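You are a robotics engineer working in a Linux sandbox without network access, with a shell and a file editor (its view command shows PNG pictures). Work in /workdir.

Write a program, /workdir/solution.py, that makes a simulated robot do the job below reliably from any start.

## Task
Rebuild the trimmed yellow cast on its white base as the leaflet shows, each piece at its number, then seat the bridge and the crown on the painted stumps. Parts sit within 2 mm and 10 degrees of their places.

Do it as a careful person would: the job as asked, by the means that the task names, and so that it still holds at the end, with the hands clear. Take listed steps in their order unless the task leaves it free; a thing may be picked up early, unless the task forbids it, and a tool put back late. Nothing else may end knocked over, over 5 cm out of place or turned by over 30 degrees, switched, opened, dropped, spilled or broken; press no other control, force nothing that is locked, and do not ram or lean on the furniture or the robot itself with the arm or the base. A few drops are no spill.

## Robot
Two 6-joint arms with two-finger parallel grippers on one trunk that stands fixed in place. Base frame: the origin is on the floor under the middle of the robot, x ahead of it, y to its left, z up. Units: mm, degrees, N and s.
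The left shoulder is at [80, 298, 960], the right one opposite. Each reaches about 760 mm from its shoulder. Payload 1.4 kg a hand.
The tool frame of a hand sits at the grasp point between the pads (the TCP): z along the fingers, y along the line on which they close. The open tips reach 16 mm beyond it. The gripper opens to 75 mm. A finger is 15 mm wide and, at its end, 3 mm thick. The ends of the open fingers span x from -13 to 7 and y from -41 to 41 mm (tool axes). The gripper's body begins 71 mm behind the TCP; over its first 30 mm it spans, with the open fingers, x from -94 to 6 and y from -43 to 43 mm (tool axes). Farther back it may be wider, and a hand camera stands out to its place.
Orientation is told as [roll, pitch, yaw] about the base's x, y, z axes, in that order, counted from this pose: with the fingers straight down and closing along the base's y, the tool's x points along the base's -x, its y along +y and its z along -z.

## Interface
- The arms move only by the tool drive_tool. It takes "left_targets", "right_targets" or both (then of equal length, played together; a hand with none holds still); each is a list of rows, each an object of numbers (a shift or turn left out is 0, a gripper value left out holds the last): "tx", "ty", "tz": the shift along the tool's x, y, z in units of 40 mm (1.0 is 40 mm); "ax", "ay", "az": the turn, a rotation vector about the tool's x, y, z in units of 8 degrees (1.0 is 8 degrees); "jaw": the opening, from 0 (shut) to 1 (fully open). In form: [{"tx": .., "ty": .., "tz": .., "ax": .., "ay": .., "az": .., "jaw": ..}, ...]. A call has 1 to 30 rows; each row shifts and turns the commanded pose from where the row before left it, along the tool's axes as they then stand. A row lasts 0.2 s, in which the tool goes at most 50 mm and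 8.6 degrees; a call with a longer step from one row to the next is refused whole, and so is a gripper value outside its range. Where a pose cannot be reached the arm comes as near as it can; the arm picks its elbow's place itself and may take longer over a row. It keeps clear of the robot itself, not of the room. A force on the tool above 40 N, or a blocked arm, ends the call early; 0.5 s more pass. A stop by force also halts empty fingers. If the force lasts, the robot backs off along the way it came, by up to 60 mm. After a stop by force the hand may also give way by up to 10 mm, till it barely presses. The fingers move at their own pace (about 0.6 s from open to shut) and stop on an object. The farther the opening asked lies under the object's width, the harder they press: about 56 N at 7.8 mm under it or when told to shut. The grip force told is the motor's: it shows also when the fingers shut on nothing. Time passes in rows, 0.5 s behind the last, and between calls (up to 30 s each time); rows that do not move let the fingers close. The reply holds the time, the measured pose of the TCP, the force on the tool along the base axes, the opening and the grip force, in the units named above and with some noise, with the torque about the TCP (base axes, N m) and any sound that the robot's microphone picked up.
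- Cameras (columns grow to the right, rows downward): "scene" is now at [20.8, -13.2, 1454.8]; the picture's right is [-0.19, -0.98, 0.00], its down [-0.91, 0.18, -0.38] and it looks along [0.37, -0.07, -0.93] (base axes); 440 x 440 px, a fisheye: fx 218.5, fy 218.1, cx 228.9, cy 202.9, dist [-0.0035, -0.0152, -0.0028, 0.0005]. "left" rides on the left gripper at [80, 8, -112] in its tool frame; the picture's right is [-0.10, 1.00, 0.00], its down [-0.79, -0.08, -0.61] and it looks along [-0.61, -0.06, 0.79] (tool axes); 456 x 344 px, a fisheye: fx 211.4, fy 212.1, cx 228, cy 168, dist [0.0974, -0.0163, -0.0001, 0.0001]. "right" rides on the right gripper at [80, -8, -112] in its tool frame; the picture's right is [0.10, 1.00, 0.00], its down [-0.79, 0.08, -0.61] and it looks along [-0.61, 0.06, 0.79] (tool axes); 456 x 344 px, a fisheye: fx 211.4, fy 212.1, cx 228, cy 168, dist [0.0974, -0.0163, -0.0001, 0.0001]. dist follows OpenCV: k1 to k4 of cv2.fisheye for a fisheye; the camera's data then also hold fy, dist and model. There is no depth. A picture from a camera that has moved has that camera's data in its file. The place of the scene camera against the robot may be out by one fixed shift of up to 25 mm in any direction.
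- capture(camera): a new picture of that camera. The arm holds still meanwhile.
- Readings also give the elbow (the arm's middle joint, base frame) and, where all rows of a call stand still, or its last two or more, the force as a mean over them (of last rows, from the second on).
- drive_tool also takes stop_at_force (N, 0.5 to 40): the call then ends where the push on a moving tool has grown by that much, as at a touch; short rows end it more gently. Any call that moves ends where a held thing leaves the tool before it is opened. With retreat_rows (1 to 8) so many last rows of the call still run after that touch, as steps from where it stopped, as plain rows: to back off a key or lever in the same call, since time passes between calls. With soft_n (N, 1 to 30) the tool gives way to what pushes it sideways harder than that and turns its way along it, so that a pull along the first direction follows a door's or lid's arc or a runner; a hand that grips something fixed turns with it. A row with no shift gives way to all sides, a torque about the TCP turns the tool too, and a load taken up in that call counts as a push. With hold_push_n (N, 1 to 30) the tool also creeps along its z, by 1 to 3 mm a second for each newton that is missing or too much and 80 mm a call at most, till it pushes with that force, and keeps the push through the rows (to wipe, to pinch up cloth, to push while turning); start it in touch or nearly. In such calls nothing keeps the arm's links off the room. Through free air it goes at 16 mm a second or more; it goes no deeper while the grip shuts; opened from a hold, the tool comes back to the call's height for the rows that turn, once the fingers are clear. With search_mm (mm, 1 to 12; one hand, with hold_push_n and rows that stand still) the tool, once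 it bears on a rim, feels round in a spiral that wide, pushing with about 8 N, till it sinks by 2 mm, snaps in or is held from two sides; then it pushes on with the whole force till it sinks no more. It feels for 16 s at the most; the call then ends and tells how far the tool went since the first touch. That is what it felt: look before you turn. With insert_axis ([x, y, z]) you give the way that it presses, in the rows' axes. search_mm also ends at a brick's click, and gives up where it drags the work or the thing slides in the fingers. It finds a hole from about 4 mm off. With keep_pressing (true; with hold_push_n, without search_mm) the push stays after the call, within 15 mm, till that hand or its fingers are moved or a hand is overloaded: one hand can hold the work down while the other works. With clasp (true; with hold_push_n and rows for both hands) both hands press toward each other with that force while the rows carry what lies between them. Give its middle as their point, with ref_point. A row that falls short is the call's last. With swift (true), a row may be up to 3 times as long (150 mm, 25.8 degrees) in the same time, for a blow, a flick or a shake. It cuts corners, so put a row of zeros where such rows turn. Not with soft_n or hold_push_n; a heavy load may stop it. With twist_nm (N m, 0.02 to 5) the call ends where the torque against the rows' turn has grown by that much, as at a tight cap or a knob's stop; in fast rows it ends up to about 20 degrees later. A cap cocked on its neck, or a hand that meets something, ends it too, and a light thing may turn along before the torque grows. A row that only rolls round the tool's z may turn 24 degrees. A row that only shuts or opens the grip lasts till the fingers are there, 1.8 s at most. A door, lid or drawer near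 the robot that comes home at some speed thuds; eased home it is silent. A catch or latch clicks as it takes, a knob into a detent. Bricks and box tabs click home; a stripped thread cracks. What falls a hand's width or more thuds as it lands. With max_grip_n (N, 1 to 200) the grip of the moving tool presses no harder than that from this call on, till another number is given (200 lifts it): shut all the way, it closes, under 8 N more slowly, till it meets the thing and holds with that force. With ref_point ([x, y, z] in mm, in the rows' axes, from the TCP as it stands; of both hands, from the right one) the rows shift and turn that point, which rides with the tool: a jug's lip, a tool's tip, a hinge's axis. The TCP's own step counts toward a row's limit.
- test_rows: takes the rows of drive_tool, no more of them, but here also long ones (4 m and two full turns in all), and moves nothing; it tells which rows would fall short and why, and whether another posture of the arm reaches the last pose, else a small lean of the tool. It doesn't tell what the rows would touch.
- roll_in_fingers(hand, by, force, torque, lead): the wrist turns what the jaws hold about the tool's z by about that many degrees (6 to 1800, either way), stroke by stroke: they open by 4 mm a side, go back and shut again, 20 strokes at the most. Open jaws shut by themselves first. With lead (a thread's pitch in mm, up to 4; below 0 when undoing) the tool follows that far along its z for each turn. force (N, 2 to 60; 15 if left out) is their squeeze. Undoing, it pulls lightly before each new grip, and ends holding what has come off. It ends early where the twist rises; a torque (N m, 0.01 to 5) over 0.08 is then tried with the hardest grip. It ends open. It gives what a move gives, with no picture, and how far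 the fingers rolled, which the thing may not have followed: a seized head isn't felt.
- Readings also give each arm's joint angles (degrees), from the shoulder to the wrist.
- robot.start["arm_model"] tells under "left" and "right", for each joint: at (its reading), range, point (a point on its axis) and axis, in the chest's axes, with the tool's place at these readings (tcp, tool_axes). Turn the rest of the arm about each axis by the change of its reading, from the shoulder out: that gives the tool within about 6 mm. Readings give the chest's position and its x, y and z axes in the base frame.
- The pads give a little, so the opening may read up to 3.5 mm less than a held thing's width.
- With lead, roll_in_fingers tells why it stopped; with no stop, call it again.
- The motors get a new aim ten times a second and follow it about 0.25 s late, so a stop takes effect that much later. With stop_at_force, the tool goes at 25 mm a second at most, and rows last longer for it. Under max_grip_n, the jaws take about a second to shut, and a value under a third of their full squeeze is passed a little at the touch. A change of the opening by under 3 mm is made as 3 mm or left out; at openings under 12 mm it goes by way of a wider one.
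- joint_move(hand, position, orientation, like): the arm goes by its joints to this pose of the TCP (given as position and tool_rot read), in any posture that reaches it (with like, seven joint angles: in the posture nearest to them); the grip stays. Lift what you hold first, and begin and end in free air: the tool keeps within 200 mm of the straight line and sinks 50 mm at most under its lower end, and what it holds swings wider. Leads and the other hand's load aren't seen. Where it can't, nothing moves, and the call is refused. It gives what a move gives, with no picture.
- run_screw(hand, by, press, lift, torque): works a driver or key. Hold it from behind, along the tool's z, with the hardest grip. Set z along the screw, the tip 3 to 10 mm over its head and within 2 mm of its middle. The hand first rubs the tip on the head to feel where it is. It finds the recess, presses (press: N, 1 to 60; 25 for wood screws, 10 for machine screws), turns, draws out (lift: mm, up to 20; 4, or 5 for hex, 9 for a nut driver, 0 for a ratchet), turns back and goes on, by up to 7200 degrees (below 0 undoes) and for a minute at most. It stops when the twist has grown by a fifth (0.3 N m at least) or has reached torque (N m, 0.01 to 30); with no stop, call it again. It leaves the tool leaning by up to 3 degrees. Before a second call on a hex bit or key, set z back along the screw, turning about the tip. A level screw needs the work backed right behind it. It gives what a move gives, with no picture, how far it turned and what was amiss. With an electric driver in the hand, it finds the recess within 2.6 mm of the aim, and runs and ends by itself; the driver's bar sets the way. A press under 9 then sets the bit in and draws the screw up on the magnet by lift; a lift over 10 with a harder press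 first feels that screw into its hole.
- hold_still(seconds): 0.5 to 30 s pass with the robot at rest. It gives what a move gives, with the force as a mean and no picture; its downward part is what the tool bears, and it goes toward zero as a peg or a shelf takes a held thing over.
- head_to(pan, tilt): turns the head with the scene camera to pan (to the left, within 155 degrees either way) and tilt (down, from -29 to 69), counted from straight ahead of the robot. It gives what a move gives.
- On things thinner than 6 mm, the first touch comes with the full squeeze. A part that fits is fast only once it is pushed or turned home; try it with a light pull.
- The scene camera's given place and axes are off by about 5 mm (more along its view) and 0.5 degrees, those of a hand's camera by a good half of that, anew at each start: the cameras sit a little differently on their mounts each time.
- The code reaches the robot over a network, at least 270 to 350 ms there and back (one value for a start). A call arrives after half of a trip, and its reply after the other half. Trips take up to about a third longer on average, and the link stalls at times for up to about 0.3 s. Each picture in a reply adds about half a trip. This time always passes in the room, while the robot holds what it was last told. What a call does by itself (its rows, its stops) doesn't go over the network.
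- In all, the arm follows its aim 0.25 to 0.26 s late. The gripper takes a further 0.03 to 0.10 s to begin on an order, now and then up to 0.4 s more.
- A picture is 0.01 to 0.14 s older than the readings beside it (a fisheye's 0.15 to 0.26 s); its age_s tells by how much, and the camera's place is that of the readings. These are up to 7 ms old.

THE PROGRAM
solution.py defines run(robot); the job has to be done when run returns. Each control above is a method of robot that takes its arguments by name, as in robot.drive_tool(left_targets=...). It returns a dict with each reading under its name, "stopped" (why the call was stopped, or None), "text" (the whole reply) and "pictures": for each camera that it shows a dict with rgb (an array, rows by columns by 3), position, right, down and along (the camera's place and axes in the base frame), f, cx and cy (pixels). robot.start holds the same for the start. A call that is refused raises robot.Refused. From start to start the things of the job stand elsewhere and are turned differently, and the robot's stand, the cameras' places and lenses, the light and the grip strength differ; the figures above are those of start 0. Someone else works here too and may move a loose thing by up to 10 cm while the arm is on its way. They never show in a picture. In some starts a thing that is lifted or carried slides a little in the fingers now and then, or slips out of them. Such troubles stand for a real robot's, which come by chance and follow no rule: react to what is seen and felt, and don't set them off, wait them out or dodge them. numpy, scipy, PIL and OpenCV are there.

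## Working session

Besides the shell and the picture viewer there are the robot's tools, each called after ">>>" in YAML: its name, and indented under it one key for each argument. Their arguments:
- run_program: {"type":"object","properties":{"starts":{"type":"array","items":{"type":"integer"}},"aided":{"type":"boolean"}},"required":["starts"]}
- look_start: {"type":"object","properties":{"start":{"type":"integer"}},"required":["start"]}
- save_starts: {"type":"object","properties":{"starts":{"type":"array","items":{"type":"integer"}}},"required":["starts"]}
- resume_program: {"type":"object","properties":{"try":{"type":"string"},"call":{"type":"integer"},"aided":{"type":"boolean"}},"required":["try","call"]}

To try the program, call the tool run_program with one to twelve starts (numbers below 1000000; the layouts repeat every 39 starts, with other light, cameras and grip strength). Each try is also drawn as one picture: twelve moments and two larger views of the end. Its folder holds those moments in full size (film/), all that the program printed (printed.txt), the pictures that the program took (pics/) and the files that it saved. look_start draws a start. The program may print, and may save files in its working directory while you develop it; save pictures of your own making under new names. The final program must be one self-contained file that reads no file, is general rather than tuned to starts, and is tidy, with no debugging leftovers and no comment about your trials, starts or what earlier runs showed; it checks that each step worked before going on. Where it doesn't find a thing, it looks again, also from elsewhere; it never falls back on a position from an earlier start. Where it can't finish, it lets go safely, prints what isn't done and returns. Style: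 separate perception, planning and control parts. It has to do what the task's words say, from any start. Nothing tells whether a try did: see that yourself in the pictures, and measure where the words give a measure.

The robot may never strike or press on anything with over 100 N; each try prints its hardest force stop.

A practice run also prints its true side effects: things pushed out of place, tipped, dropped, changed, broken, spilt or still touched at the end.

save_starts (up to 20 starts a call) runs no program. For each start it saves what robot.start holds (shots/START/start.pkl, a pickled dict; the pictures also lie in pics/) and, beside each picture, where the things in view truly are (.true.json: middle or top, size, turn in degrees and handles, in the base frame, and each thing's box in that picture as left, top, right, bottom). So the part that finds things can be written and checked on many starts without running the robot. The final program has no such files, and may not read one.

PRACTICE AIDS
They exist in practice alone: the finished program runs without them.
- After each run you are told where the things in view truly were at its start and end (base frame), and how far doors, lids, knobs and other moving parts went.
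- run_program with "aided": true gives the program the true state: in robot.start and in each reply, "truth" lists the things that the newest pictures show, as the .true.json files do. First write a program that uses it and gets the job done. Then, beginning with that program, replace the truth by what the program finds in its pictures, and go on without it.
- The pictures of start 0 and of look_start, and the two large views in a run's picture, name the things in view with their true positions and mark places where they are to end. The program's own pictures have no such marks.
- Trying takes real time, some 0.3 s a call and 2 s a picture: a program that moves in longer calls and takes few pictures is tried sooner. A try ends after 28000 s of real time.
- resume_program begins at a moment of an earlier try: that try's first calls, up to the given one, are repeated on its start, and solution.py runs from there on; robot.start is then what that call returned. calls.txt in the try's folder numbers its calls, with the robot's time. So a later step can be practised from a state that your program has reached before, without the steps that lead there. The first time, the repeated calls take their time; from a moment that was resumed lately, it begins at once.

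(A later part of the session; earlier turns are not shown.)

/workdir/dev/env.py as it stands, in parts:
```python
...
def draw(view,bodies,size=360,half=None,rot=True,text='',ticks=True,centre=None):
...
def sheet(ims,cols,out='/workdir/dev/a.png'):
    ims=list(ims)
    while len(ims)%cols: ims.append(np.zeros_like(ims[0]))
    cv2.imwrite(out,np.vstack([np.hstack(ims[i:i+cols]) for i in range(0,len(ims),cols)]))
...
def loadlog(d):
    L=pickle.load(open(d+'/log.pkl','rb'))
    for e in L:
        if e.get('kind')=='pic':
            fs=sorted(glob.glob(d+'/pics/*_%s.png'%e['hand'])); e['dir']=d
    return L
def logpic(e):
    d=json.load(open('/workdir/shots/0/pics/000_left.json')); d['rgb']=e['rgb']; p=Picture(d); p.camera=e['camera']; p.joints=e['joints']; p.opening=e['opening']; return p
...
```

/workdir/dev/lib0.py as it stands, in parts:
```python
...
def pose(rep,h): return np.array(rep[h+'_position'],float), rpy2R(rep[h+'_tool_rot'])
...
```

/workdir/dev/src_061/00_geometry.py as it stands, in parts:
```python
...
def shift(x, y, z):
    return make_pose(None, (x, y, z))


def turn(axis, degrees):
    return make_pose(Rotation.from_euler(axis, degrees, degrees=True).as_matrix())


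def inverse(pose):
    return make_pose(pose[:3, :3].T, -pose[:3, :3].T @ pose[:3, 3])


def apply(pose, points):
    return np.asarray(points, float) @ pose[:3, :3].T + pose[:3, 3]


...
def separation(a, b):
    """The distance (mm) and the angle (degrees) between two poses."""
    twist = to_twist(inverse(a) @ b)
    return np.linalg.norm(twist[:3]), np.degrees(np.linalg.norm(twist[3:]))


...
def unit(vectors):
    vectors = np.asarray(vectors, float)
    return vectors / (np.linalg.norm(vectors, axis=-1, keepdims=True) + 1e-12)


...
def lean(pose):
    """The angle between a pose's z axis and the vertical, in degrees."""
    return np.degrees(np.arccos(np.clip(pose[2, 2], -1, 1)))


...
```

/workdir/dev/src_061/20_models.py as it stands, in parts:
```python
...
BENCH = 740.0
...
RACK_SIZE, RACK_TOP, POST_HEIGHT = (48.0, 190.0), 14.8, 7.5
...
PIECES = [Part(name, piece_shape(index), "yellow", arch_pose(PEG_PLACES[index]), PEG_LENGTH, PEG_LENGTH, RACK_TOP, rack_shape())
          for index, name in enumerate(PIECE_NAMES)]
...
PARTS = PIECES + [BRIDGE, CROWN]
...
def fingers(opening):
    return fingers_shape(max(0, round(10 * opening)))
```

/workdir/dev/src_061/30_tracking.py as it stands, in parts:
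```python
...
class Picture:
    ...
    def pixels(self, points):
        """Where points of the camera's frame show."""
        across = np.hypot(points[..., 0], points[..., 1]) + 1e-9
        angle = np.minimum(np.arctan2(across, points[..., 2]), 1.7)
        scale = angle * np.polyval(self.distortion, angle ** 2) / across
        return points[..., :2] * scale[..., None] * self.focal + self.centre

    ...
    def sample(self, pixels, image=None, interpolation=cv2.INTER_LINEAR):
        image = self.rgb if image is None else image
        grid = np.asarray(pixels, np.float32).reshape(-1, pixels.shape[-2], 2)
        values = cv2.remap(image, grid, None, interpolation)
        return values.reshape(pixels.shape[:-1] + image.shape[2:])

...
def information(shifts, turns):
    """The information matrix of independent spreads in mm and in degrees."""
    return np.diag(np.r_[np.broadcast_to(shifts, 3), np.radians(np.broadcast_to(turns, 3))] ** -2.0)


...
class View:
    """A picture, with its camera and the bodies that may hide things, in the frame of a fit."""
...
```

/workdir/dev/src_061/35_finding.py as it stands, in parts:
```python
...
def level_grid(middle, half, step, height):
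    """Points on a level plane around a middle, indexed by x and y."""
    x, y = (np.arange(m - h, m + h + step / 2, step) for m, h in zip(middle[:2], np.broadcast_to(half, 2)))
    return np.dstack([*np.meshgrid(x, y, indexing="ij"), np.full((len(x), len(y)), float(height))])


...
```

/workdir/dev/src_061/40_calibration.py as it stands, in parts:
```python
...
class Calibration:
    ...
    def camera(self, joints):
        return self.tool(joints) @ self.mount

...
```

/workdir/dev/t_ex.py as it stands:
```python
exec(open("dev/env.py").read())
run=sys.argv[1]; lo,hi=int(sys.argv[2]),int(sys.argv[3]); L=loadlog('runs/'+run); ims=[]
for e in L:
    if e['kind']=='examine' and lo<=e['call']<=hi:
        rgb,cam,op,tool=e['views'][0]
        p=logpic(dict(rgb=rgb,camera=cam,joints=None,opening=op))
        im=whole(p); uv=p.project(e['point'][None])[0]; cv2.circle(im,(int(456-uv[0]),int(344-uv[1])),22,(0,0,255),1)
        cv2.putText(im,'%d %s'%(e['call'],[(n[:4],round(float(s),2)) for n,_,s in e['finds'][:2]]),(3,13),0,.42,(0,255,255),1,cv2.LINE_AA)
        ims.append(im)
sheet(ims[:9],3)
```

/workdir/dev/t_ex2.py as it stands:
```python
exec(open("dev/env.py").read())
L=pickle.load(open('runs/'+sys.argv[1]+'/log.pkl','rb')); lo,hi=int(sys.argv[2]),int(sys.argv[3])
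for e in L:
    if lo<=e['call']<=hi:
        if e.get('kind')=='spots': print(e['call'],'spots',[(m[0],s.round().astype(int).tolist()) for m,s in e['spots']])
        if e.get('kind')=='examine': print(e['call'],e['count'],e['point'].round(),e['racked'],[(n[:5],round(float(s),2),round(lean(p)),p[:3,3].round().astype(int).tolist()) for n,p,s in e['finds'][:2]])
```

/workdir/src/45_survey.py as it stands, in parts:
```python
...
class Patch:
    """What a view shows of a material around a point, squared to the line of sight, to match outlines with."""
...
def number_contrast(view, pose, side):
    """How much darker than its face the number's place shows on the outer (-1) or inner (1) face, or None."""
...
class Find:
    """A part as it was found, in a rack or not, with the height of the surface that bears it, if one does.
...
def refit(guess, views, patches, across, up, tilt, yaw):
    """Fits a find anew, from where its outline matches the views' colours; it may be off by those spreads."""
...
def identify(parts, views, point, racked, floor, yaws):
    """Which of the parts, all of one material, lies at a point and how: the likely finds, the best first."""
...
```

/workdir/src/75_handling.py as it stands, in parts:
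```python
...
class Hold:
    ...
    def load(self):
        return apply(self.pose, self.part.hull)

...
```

>>> run_program:
  starts: [80,82,83,84,87,88,89,92]
  aided: true

```text
start 80: the program ran to its end; ended at 2309 s after 964 calls; force stops 0; side effects: none; picture: runs/061_start80/film.png
truly, at the start (base frame, mm): white cast base middle [425.0, 16.0, 767.0], turned -45.0 degrees; red die middle [484.0, 77.0, 754.0], turned -148.0 degrees; gap piece middle [260.0, -80.0, 751.0], turned 46.0 degrees; short front piece middle [359.0, -52.0, 755.0], turned 0.0 degrees; long front piece middle [394.0, -220.0, 755.0], turned -76.0 degrees; green die middle [270.0, 69.0, 754.0], turned -51.0 degrees; molar piece middle [334.0, -16.0, 745.0], turned -46.0 degrees; porcelain bridge middle [375.0, 94.0, 766.0], turned -45.0 degrees; wooden die rack middle [322.0, 39.0, 753.0], turned -45.0 degrees; wooden die rack middle [491.0, -131.0, 753.0], turned -45.0 degrees; bur stand middle [568.0, -236.0, 751.0], turned -45.0 degrees; black sanding drum middle [634.0, -131.0, 767.0], turned -45.0 degrees; cast leaflet middle [649.0, 126.0, 873.0], turned -50.0 degrees; blue drying rack middle [653.0, -151.0, 749.0], turned -45.0 degrees; white felt wheel middle [672.0, -170.0, 763.0], turned -45.0 degrees
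truly, at the end (base frame, mm): white cast base middle [425.0, 16.0, 767.0], turned -45.0 degrees; red die middle [416.0, 43.0, 798.0], turned -130.0 degrees; gap piece middle [410.0, 35.0, 795.0], turned -121.0 degrees; blue die middle [406.0, 27.0, 798.0], turned -113.0 degrees; short front piece middle [404.0, 11.0, 799.0], turned -80.0 degrees; long front piece middle [424.0, -4.0, 799.0], turned 0.0 degrees; green die middle [444.0, 1.0, 798.0], turned 30.0 degrees; molar piece middle [455.0, 4.0, 805.0], turned -140.0 degrees; porcelain bridge middle [412.0, 35.0, 812.0], turned -122.0 degrees; wooden die rack middle [321.0, 38.0, 753.0], turned -45.0 degrees; cast leaflet middle [649.0, 126.0, 873.0], turned -50.0 degrees; wooden die rack middle [491.0, -132.0, 753.0], turned -45.0 degrees; blue polishing lens middle [615.0, -112.0, 764.0], turned -45.0 degrees; blue drying rack middle [653.0, -151.0, 749.0], turned -45.0 degrees; bur stand middle [568.0, -236.0, 751.0], turned -45.0 degrees
Trouble: the crown does not go in
if self.hold else self.locate(part)
                                  ~~~~~~~~~~~^^^^^^
  File "solution.py", line 2721, in locate
    find = self.room.loose.get(part) or self.seek(part)
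                                        ~~~~~~~~~^^^^^^
  File "solution.py", line 2560, in seek
    raise Hopeless("the %s is not to be found" % part.name)
<run_path>.Hopeless: the molar piece is not to be found

start 82: the program ran to its end; ended at 1521 s after 683 calls; force stops 0; side effects: none; picture: runs/061_start82/film.png
truly, at the start (base frame, mm): white cast base middle [463.0, 97.0, 767.0], turned -54.0 degrees; gap piece middle [580.0, 116.0, 751.0], turned -67.0 degrees; blue die middle [491.0, 197.0, 754.0], turned 64.0 degrees; short front piece middle [364.0, 153.0, 760.0], turned -43.0 degrees; long front piece middle [509.0, -133.0, 755.0], turned -120.0 degrees; green die middle [328.0, 43.0, 754.0], turned 167.0 degrees; molar piece middle [557.0, -181.0, 745.0], turned -16.0 degrees; porcelain bridge middle [414.0, 210.0, 766.0], turned -43.0 degrees; wooden die rack middle [363.0, 152.0, 753.0], turned -43.0 degrees; cast leaflet middle [671.0, 235.0, 873.0], turned -38.0 degrees; wooden die rack middle [528.0, -25.0, 753.0], turned -50.0 degrees
truly, at the end (base frame, mm): white cast base middle [463.0, 97.0, 767.0], turned -54.0 degrees; red die middle [458.0, 126.0, 798.0], turned -139.0 degrees; gap piece middle [451.0, 119.0, 795.0], turned -132.0 degrees; blue die middle [445.0, 111.0, 798.0], turned -121.0 degrees; short front piece middle [441.0, 96.0, 799.0], turned -90.0 degrees; long front piece middle [457.0, 78.0, 799.0], turned -8.0 degrees; green die middle [479.0, 80.0, 798.0], turned 22.0 degrees; molar piece middle [488.0, 84.0, 799.0], turned 28.0 degrees; porcelain bridge middle [452.0, 119.0, 812.0], turned -131.0 degrees; porcelain crown middle [478.0, 80.0, 812.0], turned 22.0 degrees
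Trouble: the molar piece is not where it was
DONE

start 83: the program ran to its end; ended at 2273 s after 1052 calls; force stops 0; side effects: none; picture: runs/061_start83/film.png
truly, at the start (base frame, mm): white cast base middle [467.0, 113.0, 767.0], turned -132.0 degrees; red die middle [252.0, 52.0, 754.0], turned -119.0 degrees; gap piece middle [420.0, 264.0, 751.0], turned 113.0 degrees; blue die middle [467.0, 228.0, 754.0], turned 32.0 degrees; short front piece middle [358.0, 145.0, 760.0], turned -45.0 degrees; long front piece middle [535.0, -156.0, 755.0], turned 154.0 degrees; green die middle [378.0, 60.0, 754.0], turned 174.0 degrees; molar piece middle [447.0, 14.0, 745.0], turned 144.0 degrees; porcelain bridge middle [410.0, 200.0, 766.0], turned -45.0 degrees; wooden die rack middle [357.0, 145.0, 753.0], turned -45.0 degrees
truly, at the end (base frame, mm): white cast base middle [467.0, 113.0, 767.0], turned -132.0 degrees; red die middle [494.0, 123.0, 798.0], turned 143.0 degrees; gap piece middle [486.0, 129.0, 795.0], turned 151.0 degrees; blue die middle [477.0, 133.0, 798.0], turned 161.0 degrees; short front piece middle [461.0, 133.0, 799.0], turned -167.0 degrees; long front piece middle [447.0, 114.0, 799.0], turned -84.0 degrees; green die middle [453.0, 93.0, 798.0], turned -56.0 degrees; molar piece middle [460.0, 85.0, 799.0], turned -48.0 degrees; porcelain bridge middle [486.0, 128.0, 812.0], turned 152.0 degrees; porcelain crown middle [454.0, 93.0, 812.0], turned -56.0 degrees
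Trouble: the fingers do not hold the molar piece as meant
Trouble: the molar piece is not where it was
Trouble: the crown does not go in
DONE

start 84: the program ran to its end; ended at 1904 s after 857 calls; force stops 0; side effects: none; picture: runs/061_start84/film.png
truly, at the start (base frame, mm): white cast base middle [459.0, 68.0, 767.0], turned -67.0 degrees; red die middle [359.0, -29.0, 754.0], turned -117.0 degrees; gap piece middle [529.0, 126.0, 751.0], turned -64.0 degrees; blue die middle [355.0, -81.0, 754.0], turned 126.0 degrees; short front piece middle [326.0, 129.0, 760.0], turned -49.0 degrees; long front piece middle [518.0, -203.0, 755.0], turned 121.0 degrees; green die middle [337.0, 11.0, 754.0], turned -69.0 degrees; molar piece middle [391.0, -111.0, 745.0], turned -57.0 degrees; porcelain bridge middle [382.0, 180.0, 766.0], turned -49.0 degrees; wooden die rack middle [325.0, 129.0, 753.0], turned -49.0 degrees; cast leaflet middle [672.0, 192.0, 873.0], turned -45.0 degrees; bur stand middle [568.0, -165.0, 751.0], turned -45.0 degrees; wooden die rack middle [551.0, -7.0, 753.0], turned -50.0 degrees
truly, at the end (base frame, mm): white cast base middle [459.0, 68.0, 767.0], turned -67.0 degrees; red die middle [461.0, 97.0, 798.0], turned -153.0 degrees; gap piece middle [451.0, 92.0, 795.0], turned -144.0 degrees; blue die middle [445.0, 86.0, 798.0], turned -134.0 degrees; short front piece middle [437.0, 71.0, 799.0], turned -103.0 degrees; long front piece middle [449.0, 50.0, 799.0], turned -21.0 degrees; green die middle [470.0, 47.0, 798.0], turned 10.0 degrees; molar piece middle [481.0, 50.0, 799.0], turned 17.0 degrees; porcelain bridge middle [453.0, 92.0, 812.0], turned -144.0 degrees; porcelain crown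 middle [470.0, 47.0, 812.0], turned 11.0 degrees
Trouble: the molar piece is not where it was
Trouble: the molar piece is not where it was
Trouble: the molar piece is not where it was
DONE

start 87: the program ran to its end; ended at 2364 s after 1057 calls; force stops 0; side effects: none; picture: runs/061_start87/film.png
truly, at the start (base frame, mm): white cast base middle [469.0, -43.0, 767.0], turned 85.0 degrees; red die middle [284.0, -134.0, 754.0], turned 28.0 degrees; gap piece middle [412.0, 65.0, 751.0], turned -38.0 degrees; blue die middle [384.0, -96.0, 754.0], turned 97.0 degrees; short front piece middle [291.0, -51.0, 760.0], turned -42.0 degrees; long front piece middle [478.0, -345.0, 755.0], turned -57.0 degrees; green die middle [338.0, -162.0, 754.0], turned -30.0 degrees; molar piece middle [370.0, -195.0, 745.0], turned -31.0 degrees; porcelain bridge middle [341.0, 7.0, 766.0], turned -42.0 degrees; wooden die rack middle [491.0, -202.0, 753.0], turned -45.0 degrees; wooden die rack middle [291.0, -51.0, 753.0], turned -42.0 degrees; bur stand middle [568.0, -306.0, 751.0], turned -45.0 degrees; blue polishing lens middle [615.0, -183.0, 764.0], turned -45.0 degrees; black sanding drum middle [634.0, -202.0, 767.0], turned -45.0 degrees; green polishing cone middle [653.0, -221.0, 770.0], turned -45.0 degrees; white felt wheel middle [672.0, -241.0, 763.0], turned -45.0 degrees
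truly, at the end (base frame, mm): white cast base middle [469.0, -43.0, 767.0], turned 85.0 degrees; red die middle [453.0, -68.0, 798.0], turned 1.0 degrees; gap piece middle [464.0, -67.0, 795.0], turned 8.0 degrees; blue die middle [473.0, -65.0, 798.0], turned 19.0 degrees; short front piece middle [486.0, -56.0, 799.0], turned 50.0 degrees; long front piece middle [485.0, -32.0, 799.0], turned 134.0 degrees; green die middle [468.0, -19.0, 798.0], turned 162.0 degrees; molar piece middle [458.0, -16.0, 799.0], turned 170.0 degrees; porcelain bridge middle [462.0, -67.0, 812.0], turned 9.0 degrees; porcelain crown middle [468.0, -20.0, 812.0], turned 161.0 degrees
Trouble: the molar piece does not go in
Trouble: the molar piece is not where it was
Trouble: the base is not where it was
Trouble: the molar piece does not go in
Trouble: the molar piece is not where it was
Trouble: the molar piece is not where it was
Trouble: the crown does not go in
DONE

start 88: the program ran to its end; ended at 1817 s after 829 calls; force stops 0; side effects: none; picture: runs/061_start88/film.png
truly, at the start (base frame, mm): white cast base middle [457.0, 36.0, 767.0], turned 45.0 degrees; red die middle [331.0, 116.0, 754.0], turned -28.0 degrees; gap piece middle [233.0, 31.0, 751.0], turned -70.0 degrees; blue die middle [472.0, -64.0, 754.0], turned 91.0 degrees; short front piece middle [363.0, -28.0, 755.0], turned -152.0 degrees; long front piece middle [386.0, -84.0, 755.0], turned 89.0 degrees; green die middle [392.0, -164.0, 754.0], turned 32.0 degrees; molar piece middle [565.0, -155.0, 745.0], turned 23.0 degrees; porcelain bridge middle [382.0, 90.0, 766.0], turned -46.0 degrees; wooden die rack middle [328.0, 36.0, 753.0], turned -46.0 degrees; cast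 leaflet middle [653.0, 121.0, 873.0], turned -40.0 degrees; wooden die rack middle [491.0, -131.0, 753.0], turned -45.0 degrees
truly, at the end (base frame, mm): white cast base middle [457.0, 36.0, 767.0], turned 45.0 degrees; red die middle [429.0, 27.0, 798.0], turned -40.0 degrees; gap piece middle [438.0, 21.0, 795.0], turned -31.0 degrees; blue die middle [446.0, 16.0, 798.0], turned -22.0 degrees; short front piece middle [462.0, 15.0, 799.0], turned 12.0 degrees; long front piece middle [477.0, 34.0, 799.0], turned 92.0 degrees; green die middle [472.0, 55.0, 798.0], turned 122.0 degrees; molar piece middle [466.0, 64.0, 799.0], turned 130.0 degrees; porcelain bridge middle [437.0, 22.0, 812.0], turned -32.0 degrees; porcelain crown middle [472.0, 55.0, 812.0], turned 119.0 degrees
Trouble: the molar piece is not where it was
Trouble: the crown does not go in
DONE

start 89: the program ran to its end; ended at 3064 s after 1355 calls; force stops 0; side effects: none; picture: runs/061_start89/film.png
truly, at the start (base frame, mm): white cast base middle [562.0, 95.0, 767.0], turned -69.0 degrees; red die middle [478.0, 19.0, 754.0], turned -5.0 degrees; gap piece middle [503.0, 175.0, 751.0], turned -87.0 degrees; blue die middle [382.0, 17.0, 754.0], turned -109.0 degrees; short front piece middle [385.0, 135.0, 760.0], turned -47.0 degrees; long front piece middle [591.0, -34.0, 760.0], turned -44.0 degrees; green die middle [478.0, 210.0, 754.0], turned 166.0 degrees; molar piece middle [486.0, -47.0, 745.0], turned 97.0 degrees; porcelain bridge middle [439.0, 188.0, 766.0], turned -47.0 degrees; wooden die rack middle [384.0, 135.0, 753.0], turned -47.0 degrees
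truly, at the end (base frame, mm): white cast base middle [562.0, 95.0, 767.0], turned -69.0 degrees; red die middle [564.0, 124.0, 798.0], turned -154.0 degrees; gap piece middle [555.0, 118.0, 795.0], turned -146.0 degrees; short front piece middle [540.0, 98.0, 799.0], turned -105.0 degrees; long front piece middle [551.0, 77.0, 799.0], turned -23.0 degrees; green die middle [573.0, 74.0, 798.0], turned 7.0 degrees; molar piece middle [583.0, 76.0, 799.0], turned 15.0 degrees; porcelain bridge middle [557.0, 119.0, 812.0], turned -145.0 degrees; porcelain crown middle [573.0, 74.0, 812.0], turned 7.0 degrees
Trouble: the green die is not where it was
Trouble: the fingers do not hold the green die as meant
Trouble: the left arm was stopped: stopped in row 4 (left hand): the held thing left the tool; the commanded pose is now the measured one
Trouble: the fingers do not hold the green die as meant
Trouble: the molar piece does not go in
Trouble: the molar piece does not go in
Trouble: the molar piece is not where it was
Trouble: the molar piece does not go in
DONE

start 92: the program ran to its end; ended at 1798 s after 788 calls; force stops 0; side effects: none; picture: runs/061_start92/film.png
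truly, at the start (base frame, mm): white cast base middle [505.0, -21.0, 767.0], turned 39.0 degrees; red die middle [464.0, -143.0, 754.0], turned -32.0 degrees; gap piece middle [421.0, 109.0, 751.0], turned -48.0 degrees; blue die middle [440.0, -165.0, 754.0], turned 134.0 degrees; short front piece middle [355.0, -109.0, 755.0], turned -54.0 degrees; long front piece middle [525.0, -315.0, 755.0], turned -158.0 degrees; green die middle [377.0, -202.0, 754.0], turned 46.0 degrees; molar piece middle [395.0, -140.0, 745.0], turned 167.0 degrees; porcelain bridge middle [410.0, 59.0, 766.0], turned -45.0 degrees; wooden die rack middle [357.0, 3.0, 753.0], turned -45.0 degrees; wooden die rack middle [527.0, -166.0, 753.0], turned -45.0 degrees; bur stand middle [603.0, -271.0, 751.0], turned -45.0 degrees; black sanding drum middle [669.0, -167.0, 767.0], turned -45.0 degrees; blue drying rack middle [688.0, -186.0, 749.0], turned -45.0 degrees; white felt wheel middle [707.0, -205.0, 763.0], turned -45.0 degrees; cast leaflet middle [693.0, 61.0, 873.0], turned -51.0 degrees
truly, at the end (base frame, mm): white cast base middle [505.0, -21.0, 767.0], turned 39.0 degrees; red die middle [476.0, -28.0, 798.0], turned -45.0 degrees; gap piece middle [484.0, -35.0, 795.0], turned -37.0 degrees; blue die middle [492.0, -39.0, 798.0], turned -27.0 degrees; short front piece middle [508.0, -42.0, 799.0], turned 5.0 degrees; long front piece middle [525.0, -25.0, 799.0], turned 83.0 degrees; green die middle [522.0, -4.0, 798.0], turned 115.0 degrees; molar piece middle [516.0, 5.0, 799.0], turned 124.0 degrees; porcelain bridge middle [484.0, -33.0, 812.0], turned -36.0 degrees; porcelain crown middle [521.0, -4.0, 812.0], turned 115.0 degrees
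Trouble: the molar piece is not where it was
DONE
```

```bash
cd /workdir; sed -n '/pick molar/,$p' runs/061_start80/say.txt | cut -c1-330 | head -50; python dev/t_ex2.py 061_start80 0 2000 | grep -i "molar" | cut -c1-170 | head -30
```

```text
443 pick molar piece left  tilt 1  off 3.0 tries 0 [-0.8 0.3 0.6] w 14.0 13.9 13.2 F 25.5 sc 1.39 sank [-0.2 0.3 0.5]
455 put 90 [1. -0.1] 2 [1. -1.1 2.5 -0.1 -0.1 -0.] -0.6
480 pick molar piece right  tilt -44  off 0.1 tries 1 [-0.3 0.2 -0.6] w 14.0 13.7 13.0 F 26.1 sc 1.28 sank [-0.4 -0.3 -0.3]
490 put 0 [0. 0.] 1 [-0.6 0.2 -1. 0.2 -0. 0.3] -0.2
513 pick molar piece left  tilt 0  off 2.5 tries 2 [0.2 0.9 0.] w 14.0 13.7 13.0 F 27.1 sc 1.28 sank [-0.3 0.4 -0.4]
535 in  [2.6 -2.4 8.6] [0.8 0.8 5.8] P[0.6 0.7 5.5] P[0.6 -0.1 4.8] P[1.2 -0.1 4.2] aim [0.3 -0.1 8.9] h 5.3 [0.9 0.1 -1.2]
543 check [5.1 -4.4 3.8 -1.] 1.08
546 check [6. -0.2 1.9 -2.5] 1.06
561 check [4. -3. 7.2 -0.2] 1.12
564 check [4.6 2.2 4.4 -1.7] 0.8
579 check [3.6 4.2 4.7 -0.4] 1.13
582 check [0.1 0.7 -0.5 -0.4] 0.82
582 CK 7
589 review molar 7.5 0.68
591 check [3.8 4.8 5.8 -0.5] 1.16
594 check [0. 0.1 0.1 -0.6] 0.84
609 check [3.2 4.5 5.1 1.2] 1.17
612 check [-0.1 0.6 -0.1 0.] 0.76
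624 pick bridge left  tilt -1  off 0.6 tries 0 [0.4 -0.1 0.1] w 10.3 10.3 9.7 F 24.3 sc 1.20 sank [0.7 -0.5 -0.2]
644 in  [0.1 -2.7 5.5] [-0.9 -0.5 1.8] P[-0.6 -0.1 0.5] P[-0.6 0. 0.6] aim [-0.7 0.1 5.5] h -0.2 [-0. -0.5 -2.6]
651 check [0.4 -1.1 0.5 0.1] 1.16
651 CK 8
672 pick crown right  tilt -15  off 0.6 tries 4 [0.1 1.9 0.] w 10.3 9.4 8.8 F 24.7 sc 1.00 sank [-0.4 -0.2 -0.8]
708 out  [1.3 -2.8 8.2] [-1.3 -0.3 6.7] [-1.4 0.4 6.9] [-3.1 -0.1 7.3] [-1.7 -0.7 7.] [-0. 0.3 6.8] [-2.3 -0.1 7.1] [-2.1 -1.1 7.3] [-0.9 -0.1 6.6] [-0.8 -0.8 6.5] [-0.8 -0.4 6.9] [-0.7 -1.5 6.6]
708
718 put 0 [0. 0.] 2 [0.1 0.7 2.6 -0.1 0.1 -0.3] -0.9
735 review molar 5.6 0.77
737 check [3.7 6.6 5.9 1.6] 1.17
740 check [3.5 4.4 5.8 1.3] 0.7
756 check [2.2 -1.4 2.1 2.7] 0.99
759 check [3.2 0.3 -1.3 -3.] 0.54
804 survey anew
873 survey anew
964 cpu 238 t None
428 0 [292. -90. 746.] False [('molar', 1.31, 90, [289, -92, 745]), ('molar', 1.3, 90, [289, -91, 745])]
430 1 [294. -88. 745.] False [('molar', 1.35, 90, [289, -93, 745]), ('molar', 1.25, 90, [286, -96, 747])]
763 0 [460.   4. 799.] False [('molar', 1.26, 0, [458, 0, 804]), ('molar', 0.96, 0, [459, 0, 804])]
765 1 [459.   0. 809.] False [('molar', 0.9, 0, [460, 1, 804]), ('molar', 0.88, 0, [459, 3, 804])]
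768 2 [460.   1. 809.] False [('molar', 0.85, 0, [459, 4, 804]), ('molar', 0.83, 0, [459, 2, 804])]
771 3 [459.   4. 809.] False [('molar', 0.79, 0, [456, 1, 804]), ('molar', 0.76, 0, [458, 4, 804])]
```

```bash
cd /workdir && cat dev/t_tr.py | head -20; python dev/t_tr.py 061_start80 0 545 molar | cut -c1-150 | awk 'NR%2==1' | head -40; python dev/t_ex2.py 061_start80 0 440 | cut -c1-170 | tail -22; sed -n '1,/pick molar/p' runs/061_start80/say.txt | cut -c1-200 | tail -8
```

```text
# say.txt with the true pose of the part beside each line
exec(open("dev/env.py").read())
d='runs/'+sys.argv[1]; lo,hi=int(sys.argv[2]),int(sys.argv[3]); name=sys.argv[4]
L=pickle.load(open(d+'/log.pkl','rb')); ev=[]; last=None
for e in L:
    if lo<=e['call']<=hi:
        if e['kind']=='shot' and e.get('truth'):
            t=[t for t in e['truth'] if name in t['name']]
            if t:
                t=t[0]; k=np.r_[t['centre'],t['tilt'],t['yaw']]
                own=[T for p,T in e['parts'] if name in p.name]; P=[p for p in PARTS if name in p.name][0]
                if last is None or (np.abs(k-last)[:4].max()>4 and e['what']!='held') or abs(k[3]-last[3])>6 or e.get('first'):
                    ev.append((e['call'],'    true %s t%d y%d'%(np.int32(k[:3]),k[3],k[4])+(' | %s %s l%d %.2f'%(e['what'],np.int32(apply(own[0],P.middle)),lean(own[0]),e['score']) if own else '')))
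                last=k
        if e['kind']=='examine' and e['finds'] and name in e['finds'][0][0] and e['count']>0 and e['finds'][0][2]>0.8:
            ev.append((e['call'],'    exam l%d %s %.2f'%(lean(e['finds'][0][1]),e['finds'][0][1][2,:2].round(1),e['finds'][0][2])))
tr=[l[9:75].strip() for l in open(d+'/printed.txt') if l.startswith('Trouble')]
for l in open(d+'/say.txt'):
    a=l.split(); c=int(a[0]); s=' '.join(a[1:]) if len(a)>1 else 'TROUBLE '+(tr.pop(0) if tr else '')
    if lo<=c<=hi: ev.append((c+.5,s[:130]))
105 CK 0
108     true [290 -90 745] t90 y-50
135 in [-0.1 -1.4 4.4] P[-0.2 -1.4 1.5] P[-0.1 -1.6 1.7] aim [-0.1 -0.7 11.1] h 0.4 [-0.8 -0.8 -0.]
142 check [0.1 0.1 0.1 0.7] 1.39
154 pick gap piece left tilt 0 off 3.5 tries 0 [1.7 0.4 -0.7] w 14.0 13.4 13.2 F 23.1 sc 1.45 sank [-0.3 0.5 0.]
179 CK 2
195 pick blue die left tilt -23 off 2.2 tries 1 [0.2 -0.6 0.1] w 14.0 13.4 13.0 F 22.2 sc 1.25 sank [-0.1 0.1 -0.2]
220 CK 3
223     true [290 -90 745] t90 y-50
248 in [2.3 -4.8 11.7] [-1.2 -0.9 5.6] P[-1. -0.7 2.1] P[-1.2 -0.6 2.1] aim [-1.3 -0.1 11.5] h 0.3 [-0.1 0.1 -1.4]
255 check [0.3 0.5 -0.5 -0.1] 1.26
292 in [2.7 -4.9 10.9] [-1.4 -1.2 9.6] [-0.7 -1.1 6.4] P[-0.1 -0.5 0.9] P[-0.1 -0.4 0.8] aim [-0.9 -0.1 10.5] h 0.2 [1.3 0. -0.7]
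299 check [-0.2 1.3 1.1 -0.2] 1.48
332 in [2.8 -3.9 10.] [-0. -0. 2.9] P[-0.5 0.1 0.5] P[-0.6 -0.1 0.3] aim [-0.3 0.1 10.1] h 0.0 [1.7 2.3 1.]
340 check [0.1 0.1 0.4 0.2] 1.34
428 via ready
434     true [290 -90 745] t90 y-50 | sight [292 -91 744] l90 1.38
455 put 90 [1. -0.1] 2 [1. -1.1 2.5 -0.1 -0.1 -0.] -0.6
465     true [410 -86 745] t90 y126 | sight [412 -81 743] l89 1.22
486     true [328 -82 787] t3 y101 | held [329 -79 784] l0 1.24
496     true [329 -82 756] t0 y100 | sight [330 -78 752] l0 1.09
513 pick molar piece left tilt 0 off 2.5 tries 2 [0.2 0.9 0.] w 14.0 13.7 13.0 F 27.1 sc 1.28 sank [-0.3 0.4 -0.4]
543 check [5.1 -4.4 3.8 -1.] 1.08
100 1 [ 522. -101.  766.] True [('crown', 1.31, 0, [522, -101, 762])]
102 0 [373.  99. 766.] True [('bridg', 1.11, 0, [375, 96, 762]), ('crown', 0.93, 0, [375, 96, 762])]
105 1 [375.  97. 766.] True [('bridg', 1.14, 0, [376, 94, 762]), ('crown', 0.96, 0, [373, 99, 762])]
342 spots [('y', [361, -54, 757]), ('y', [475, -78, 757]), ('y', [262, -81, 757]), ('y', [271, 69, 757]), ('y', [484, 78, 757]), ('y', [394, -216, 757]), ('y', [400, -231
344 0 [361. -54. 757.] False []
346 0 [475. -78. 757.] False []
348 0 [262. -81. 757.] False []
350 0 [271.  69. 757.] False []
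352 0 [484.  78. 757.] False []
354 0 [ 394. -216.  757.] False []
356 0 [ 400. -231.  757.] False []
358 0 [ 403. -258.  746.] False []
361 0 [247. -99. 746.] False []
364 0 [ 421. -273.  746.] False []
366 0 [ 391. -246.  746.] False []
368 0 [334. -18. 746.] False []
370 0 [ 430. -288.  746.] False []
372 0 [ 265. -123.  746.] False []
374 0 [ 382. -228.  757.] False []
426 spots [('y', [292, -90, 746]), ('y', [424, 63, 757]), ('y', [397, 51, 757]), ('y', [454, -27, 757]), ('p', [370, 99, 766]), ('p', [520, -105, 766]), ('p', [382, 87, 7
428 0 [292. -90. 746.] False [('molar', 1.31, 90, [289, -92, 745]), ('molar', 1.3, 90, [289, -91, 745])]
430 1 [294. -88. 745.] False [('molar', 1.35, 90, [289, -93, 745]), ('molar', 1.25, 90, [286, -96, 747])]
299 CK 5
312 pick green die left  tilt 0  off 1.6 tries 0 [-0.8 -0.5 -0.5] w 14.0 13.4 13.0 F 22.7 sc 1.32 sank [0. -0.1 -0.2]
332 in  [2.8 -3.9 10.] [-0. -0. 2.9] P[-0.5 0.1 0.5] P[-0.6 -0.1 0.3] aim [-0.3 0.1 10.1] h 0.0 [1.7 2.3 1.]
340 check [0.1 0.1 0.4 0.2] 1.34
340 CK 6
374 survey anew
428 via ready
443 pick molar piece left  tilt 1  off 3.0 tries 0 [-0.8 0.3 0.6] w 14.0 13.9 13.2 F 25.5 sc 1.39 sank [-0.2 0.3 0.5]
```

```bash
cd /workdir && python dev/t_ex.py 061_start80 428 430; python dev/sv.py 061_start80 425 536 - 16 30 | tail -2
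```

```text
(no output)
```

View /workdir/dev/a.png

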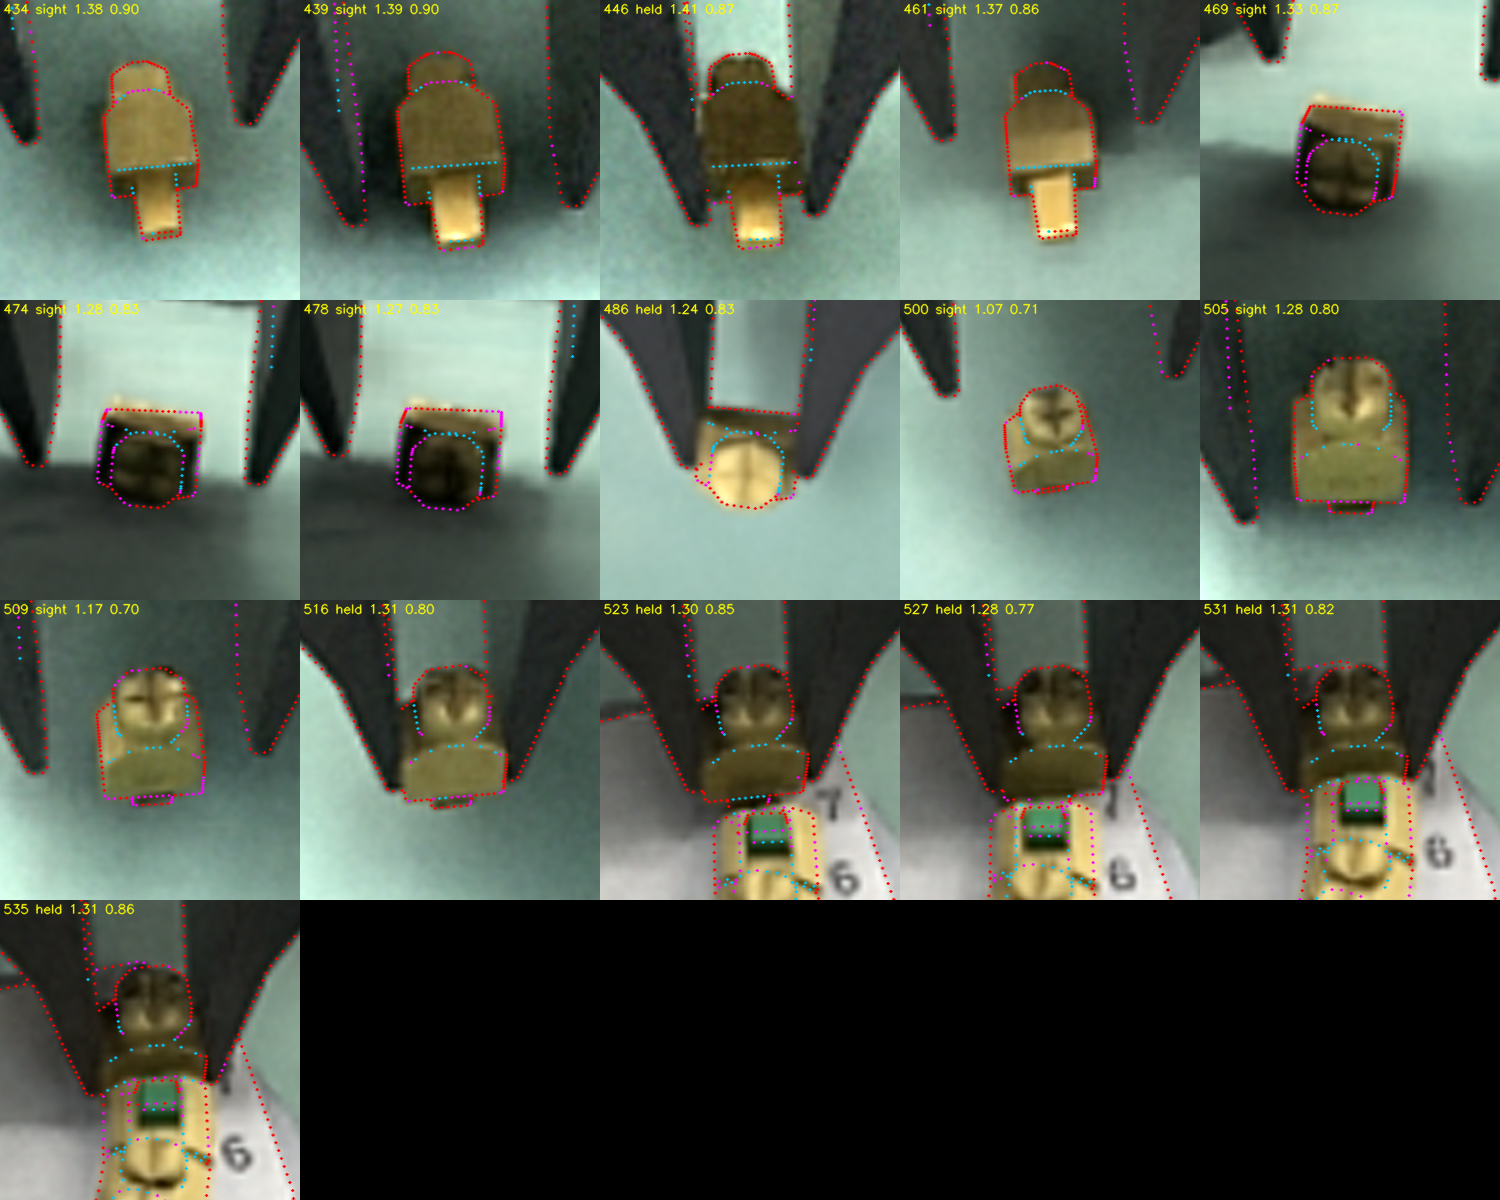

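```bash
cd /workdir && cat > dev/t_num.py <<'E'
exec(open("dev/env.py").read())
def mkviews(vs): return [View(logpic(dict(rgb=rgb,camera=cam,joints=None,opening=op)),cam,[(fingers(op),tool)],information(2.5,1.0)) for rgb,cam,op,tool in vs]
L=loadlog('runs/'+sys.argv[1]); lo,hi=int(sys.argv[2]),int(sys.argv[3]); cur=[]; ims=[]
for e in L:
    if e['kind']=='examine' and lo<=e['call']<=hi:
        cur=cur[:e['count']]+e['views']; last=e
V=mkviews(cur); P=[p for p in PARTS if p.name==last['finds'][0][0]][0]
F=identify([P],V,last['point'],False,BENCH,range(0,360,12))
for f in F[:4]:
    patches=[Patch(v,'yellow',f.middle,13) for v in V]; g,fit=refit(f,V,patches,7,1,2,15)
    print('%.2f'%f.score,f.pose[2,:3].round(2),f.pose[:3,1].round(2),'sup %.2f'%fit.support,[[ (s,None if (c:=number_contrast(v,T,s)) is None else round(float(c),2)) for s in (-1,1)] for v,T in zip(V,fit.poses)])
    ims+=[draw(v,[(P.shape,T)],330,ticks=False) for v,T in zip(V,fit.poses)]
sheet(ims[:8],4)
E
python dev/t_num.py 061_start80 428 430
```

```text
1.33 [ 1.   -0.06 -0.  ] [ 0.64 -0.76 -0.06] sup 0.75 [[(-1, None), (1, None)], [(-1, 0.3), (1, None)]]
1.27 [ 0.  1. -0.] [ 0. -0.  1.] sup 0.64 [[(-1, None), (1, 0.05)], [(-1, None), (1, 0.04)]]
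1.15 [-1.   -0.03  0.  ] [-0.63  0.77 -0.03] sup 0.79 [[(-1, None), (1, None)], [(-1, None), (1, 0.31)]]
1.12 [ 0.  1. -0.] [-0.  0.  1.] sup 0.45 [[(-1, None), (1, 0.04)], [(-1, None), (1, 0.04)]]
```

View /workdir/dev/a.png

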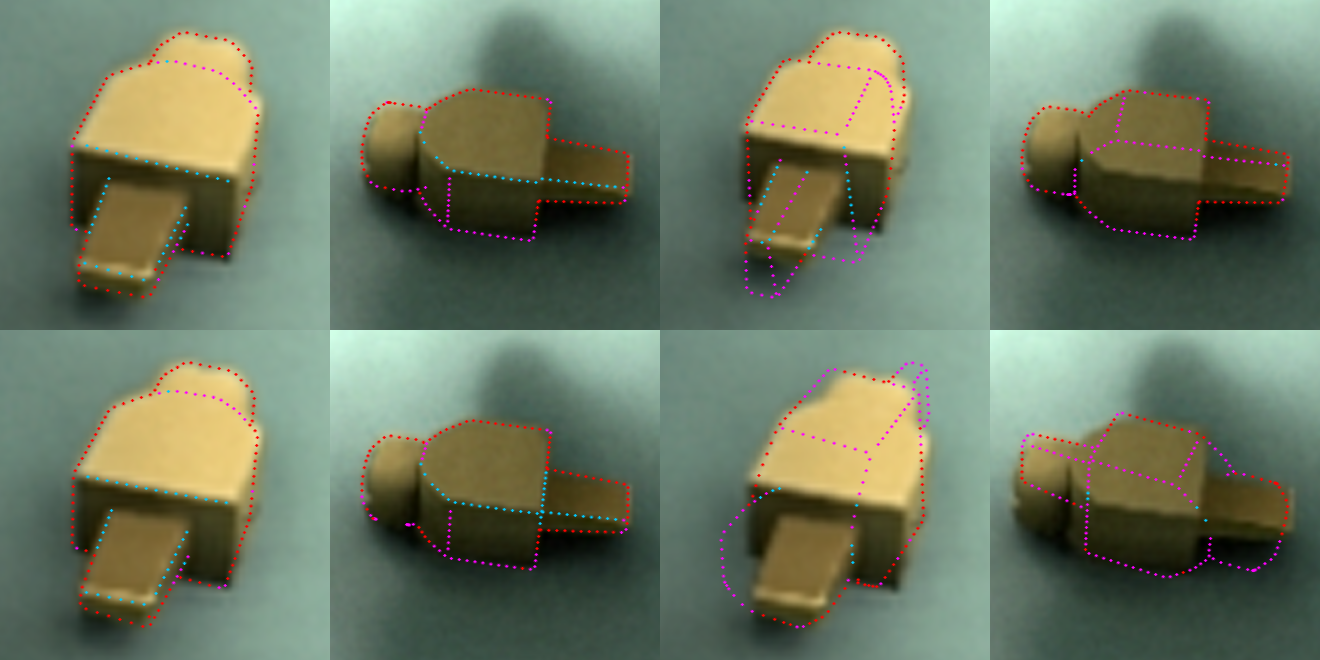

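```bash
cd /workdir && cat > dev/t_faces.py <<'E'
exec(open("dev/env.py").read())
def mkviews(vs): return [View(logpic(dict(rgb=rgb,camera=cam,joints=None,opening=op)),cam,[(fingers(op),tool)],information(2.5,1.0)) for rgb,cam,op,tool in vs]
out=[]
for run in sorted(glob.glob('runs/058_*')+glob.glob('runs/061_*')):
    L=[e for e in loadlog(run) if e['kind']=='examine']; cur=[]
    for k,e in enumerate(L):
        cur=cur[:e['count']]+e['views']
        if (k+1==len(L) or L[k+1]['count']==0) and e['finds'] and len(cur)>1 and e['finds'][0][2]>1.0:
            n,pose,s=e['finds'][0]; P=[p for p in PARTS if p.name==n][0]
            if P not in PIECES: continue
            V=mkviews(cur); floor=BENCH+RACK_TOP if e['racked'] else apply(pose,P.hull)[:,2].min()
            f=Find(P,pose,e['racked'],floor); g,fit=refit(f,V,[Patch(v,'yellow',f.middle,13) for v in V],7,1,2,15)
            for v,T in zip(V,fit.poses):
                for side in (-1,1):
                    c=number_contrast(v,T,side)
                    if c is not None:
                        pts=apply(inverse(v.camera)@T@shift(0,7*side,5)@turn("x",90),level_grid((0,0),(4.2,4.2),0.3,0))
                        out.append(dict(run=run[5:],call=e['call'],name=n,side=side,c=c,rgb=v.picture.sample(v.picture.pixels(pts)),cos=side*T[:3,1]@unit(v.camera[:3,3]-T[:3,3]),lean=lean(pose),margin=s-max([x[2] for x in e['finds'] if x[0]!=n or separation(x[1],pose)[1]>40],default=0)))
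pickle.dump(out,open('dev/faces.pkl','wb')); print(len(out))
E
time python dev/t_faces.py; cat > dev/t_faces2.py <<'E'
exec(open("dev/env.py").read())
D=pickle.load(open('dev/faces.pkl','rb')); ims=[]
for side in (-1,1):
    S=sorted([d for d in D if d['side']==side],key=lambda d:d['c']*-side)[:36]
    print(side,sum(d['side']==side for d in D),np.round([d['c'] for d in S],2))
    for d in S:
        im=np.rot90(d['rgb']); im=cv2.resize(np.uint8(np.clip(im*220/np.percentile(im[...,0],90),0,255))[...,::-1],(116,116),interpolation=cv2.INTER_CUBIC)
        cv2.rectangle(im,(34,22),(82,94),(255,0,0),1); cv2.putText(im,'%s %.2f'%(d['name'][:3],d['c']),(1,11),0,.4,(0,0,255),1); ims.append(im)
sheet(ims,12)
E
python dev/t_faces2.py
```

```text
225
-1 132 [0.2  0.23 0.27 0.29 0.3  0.3  0.31 0.31 0.31 0.32 0.32 0.32 0.33 0.33 0.33 0.33 0.33 0.33 0.33 0.33 0.34 0.34 0.34 0.34 0.35 0.35 0.35 0.36 0.36 0.36 0.36 0.36 0.36 0.36 0.36 0.37]
1 93 [0.26 0.25 0.24 0.23 0.22 0.22 0.22 0.21 0.21 0.19 0.19 0.19 0.18 0.18 0.18 0.16 0.16 0.16 0.14 0.14 0.14 0.13 0.13 0.13 0.13 0.12 0.11 0.11 0.11 0.11 0.11 0.11 0.1  0.09 0.09 0.09]
real	0m24.884s
user	0m23.780s
sys	0m0.807s
```

View /workdir/dev/a.png

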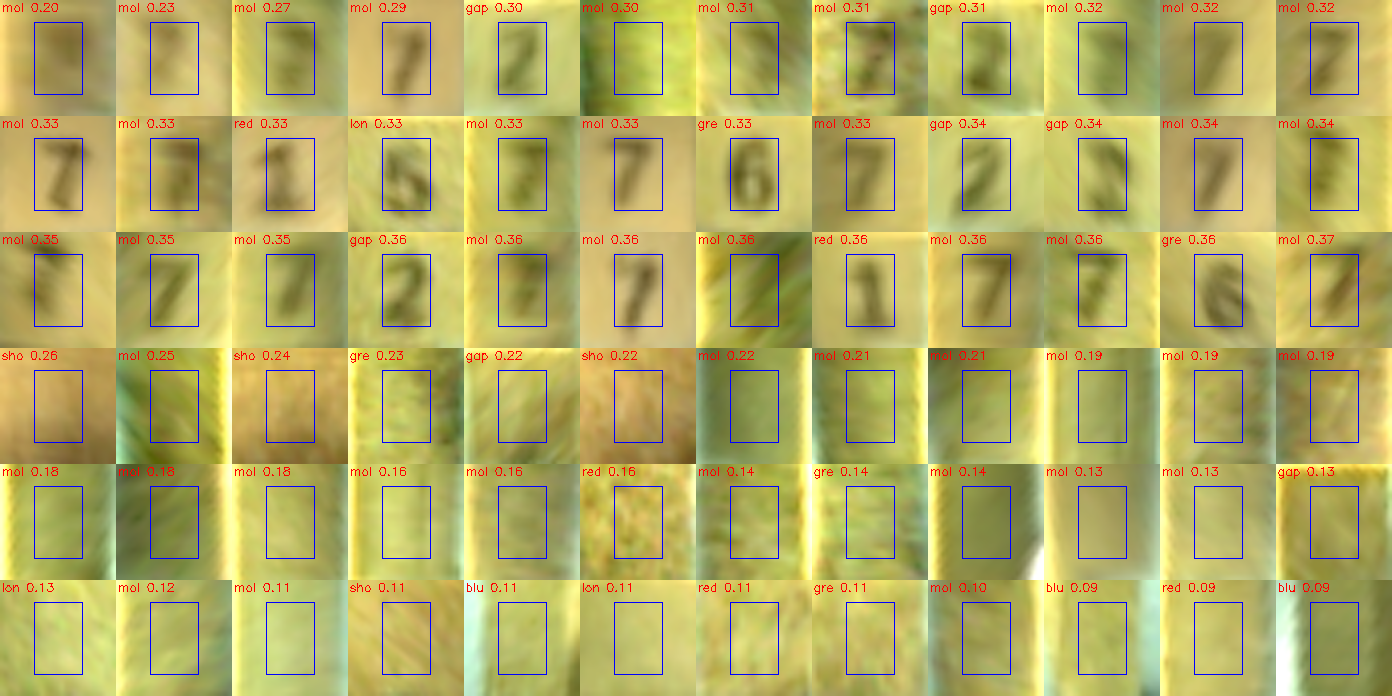

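```bash
cd /workdir && cat > dev/t_faces3.py <<'E'
exec(open("dev/env.py").read())
D=pickle.load(open('dev/faces.pkl','rb'))
for d in D:
    if d['run']=='061_start80' and d['call']==430: d['side']=1
def crop(a,hx,hz): return a[14-hx:15+hx,14-hz:15+hz]
def plane(a,hx=8,hz=10):
    a=np.log(crop(a,hx,hz)+2); X=np.c_[np.ones(a.size),np.indices(a.shape).reshape(2,-1).T]; r=a.ravel()-X@np.linalg.lstsq(X,a.ravel(),rcond=None)[0]
    return np.percentile(r,88)-np.percentile(r,12)
def valley(a,hx,hz,q,s=1.0):
    a=np.log(ndimage.gaussian_filter(crop(a,hx,hz),s)+2)
    rim=np.minimum(np.maximum.accumulate(a,0),np.maximum.accumulate(a[::-1],0)[::-1])
    return np.percentile((rim-a).max(0),q) if q else (rim-a).max(0).mean()
M={'old':lambda a:1-np.percentile(crop(a,6,9),12)/np.percentile(crop(a,6,9),88),'plane':plane,'plane6':lambda a:plane(a,6,9)}
for hx in (8,9,10,11):
    for q in (0,25,50): M['v%d_%d'%(hx,q)]=lambda a,hx=hx,q=q:valley(a,hx,8,q)
for n,f in M.items():
    v={s:np.sort([f(d['rgb'][...,0]) for d in D if d['side']==s]) for s in (-1,1)}
    print(n,'num',v[-1][:6].round(2),np.median(v[-1]).round(2),'blank',v[1][-6:].round(2),np.median(v[1]).round(2))
E
python dev/t_faces3.py
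```

```text
old num [0.2  0.23 0.27 0.29 0.3  0.31] 0.47 blank [0.22 0.23 0.24 0.25 0.26 0.3 ] 0.08
plane num [0.15 0.15 0.17 0.18 0.21 0.22] 0.48 blank [0.11 0.11 0.12 0.12 0.14 0.14] 0.06
plane6 num [0.11 0.13 0.14 0.17 0.18 0.18] 0.48 blank [0.1  0.1  0.11 0.11 0.12 0.14] 0.05
v8_0 num [0.05 0.06 0.06 0.06 0.1  0.1 ] 0.42 blank [0.05 0.05 0.05 0.06 0.08 0.08] 0.01
v8_25 num [0.03 0.03 0.04 0.04 0.05 0.06] 0.39 blank [0.03 0.03 0.04 0.05 0.05 0.07] 0.0
v8_50 num [0.04 0.04 0.05 0.06 0.11 0.11] 0.44 blank [0.05 0.05 0.05 0.06 0.08 0.08] 0.01
v9_0 num [0.05 0.08 0.08 0.08 0.11 0.11] 0.45 blank [0.06 0.06 0.06 0.07 0.09 0.15] 0.01
v9_25 num [0.04 0.04 0.04 0.05 0.07 0.1 ] 0.4 blank [0.04 0.05 0.05 0.06 0.07 0.14] 0.0
v9_50 num [0.06 0.08 0.09 0.09 0.11 0.12] 0.47 blank [0.05 0.06 0.06 0.07 0.09 0.18] 0.01
v10_0 num [0.06 0.09 0.1  0.1  0.11 0.12] 0.47 blank [0.06 0.06 0.07 0.07 0.09 0.24] 0.01
v10_25 num [0.04 0.04 0.05 0.08 0.1  0.1 ] 0.42 blank [0.05 0.05 0.06 0.07 0.07 0.23] 0.0
v10_50 num [0.06 0.1  0.11 0.11 0.12 0.12] 0.48 blank [0.06 0.06 0.07 0.07 0.09 0.27] 0.01
v11_0 num [0.07 0.1  0.11 0.11 0.11 0.12] 0.48 blank [0.07 0.07 0.09 0.09 0.12 0.31] 0.02
v11_25 num [0.04 0.04 0.06 0.09 0.1  0.1 ] 0.43 blank [0.05 0.06 0.06 0.08 0.08 0.32] 0.01
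v11_50 num [0.07 0.11 0.11 0.11 0.12 0.12] 0.49 blank [0.07 0.07 0.08 0.09 0.12 0.34] 0.01
```

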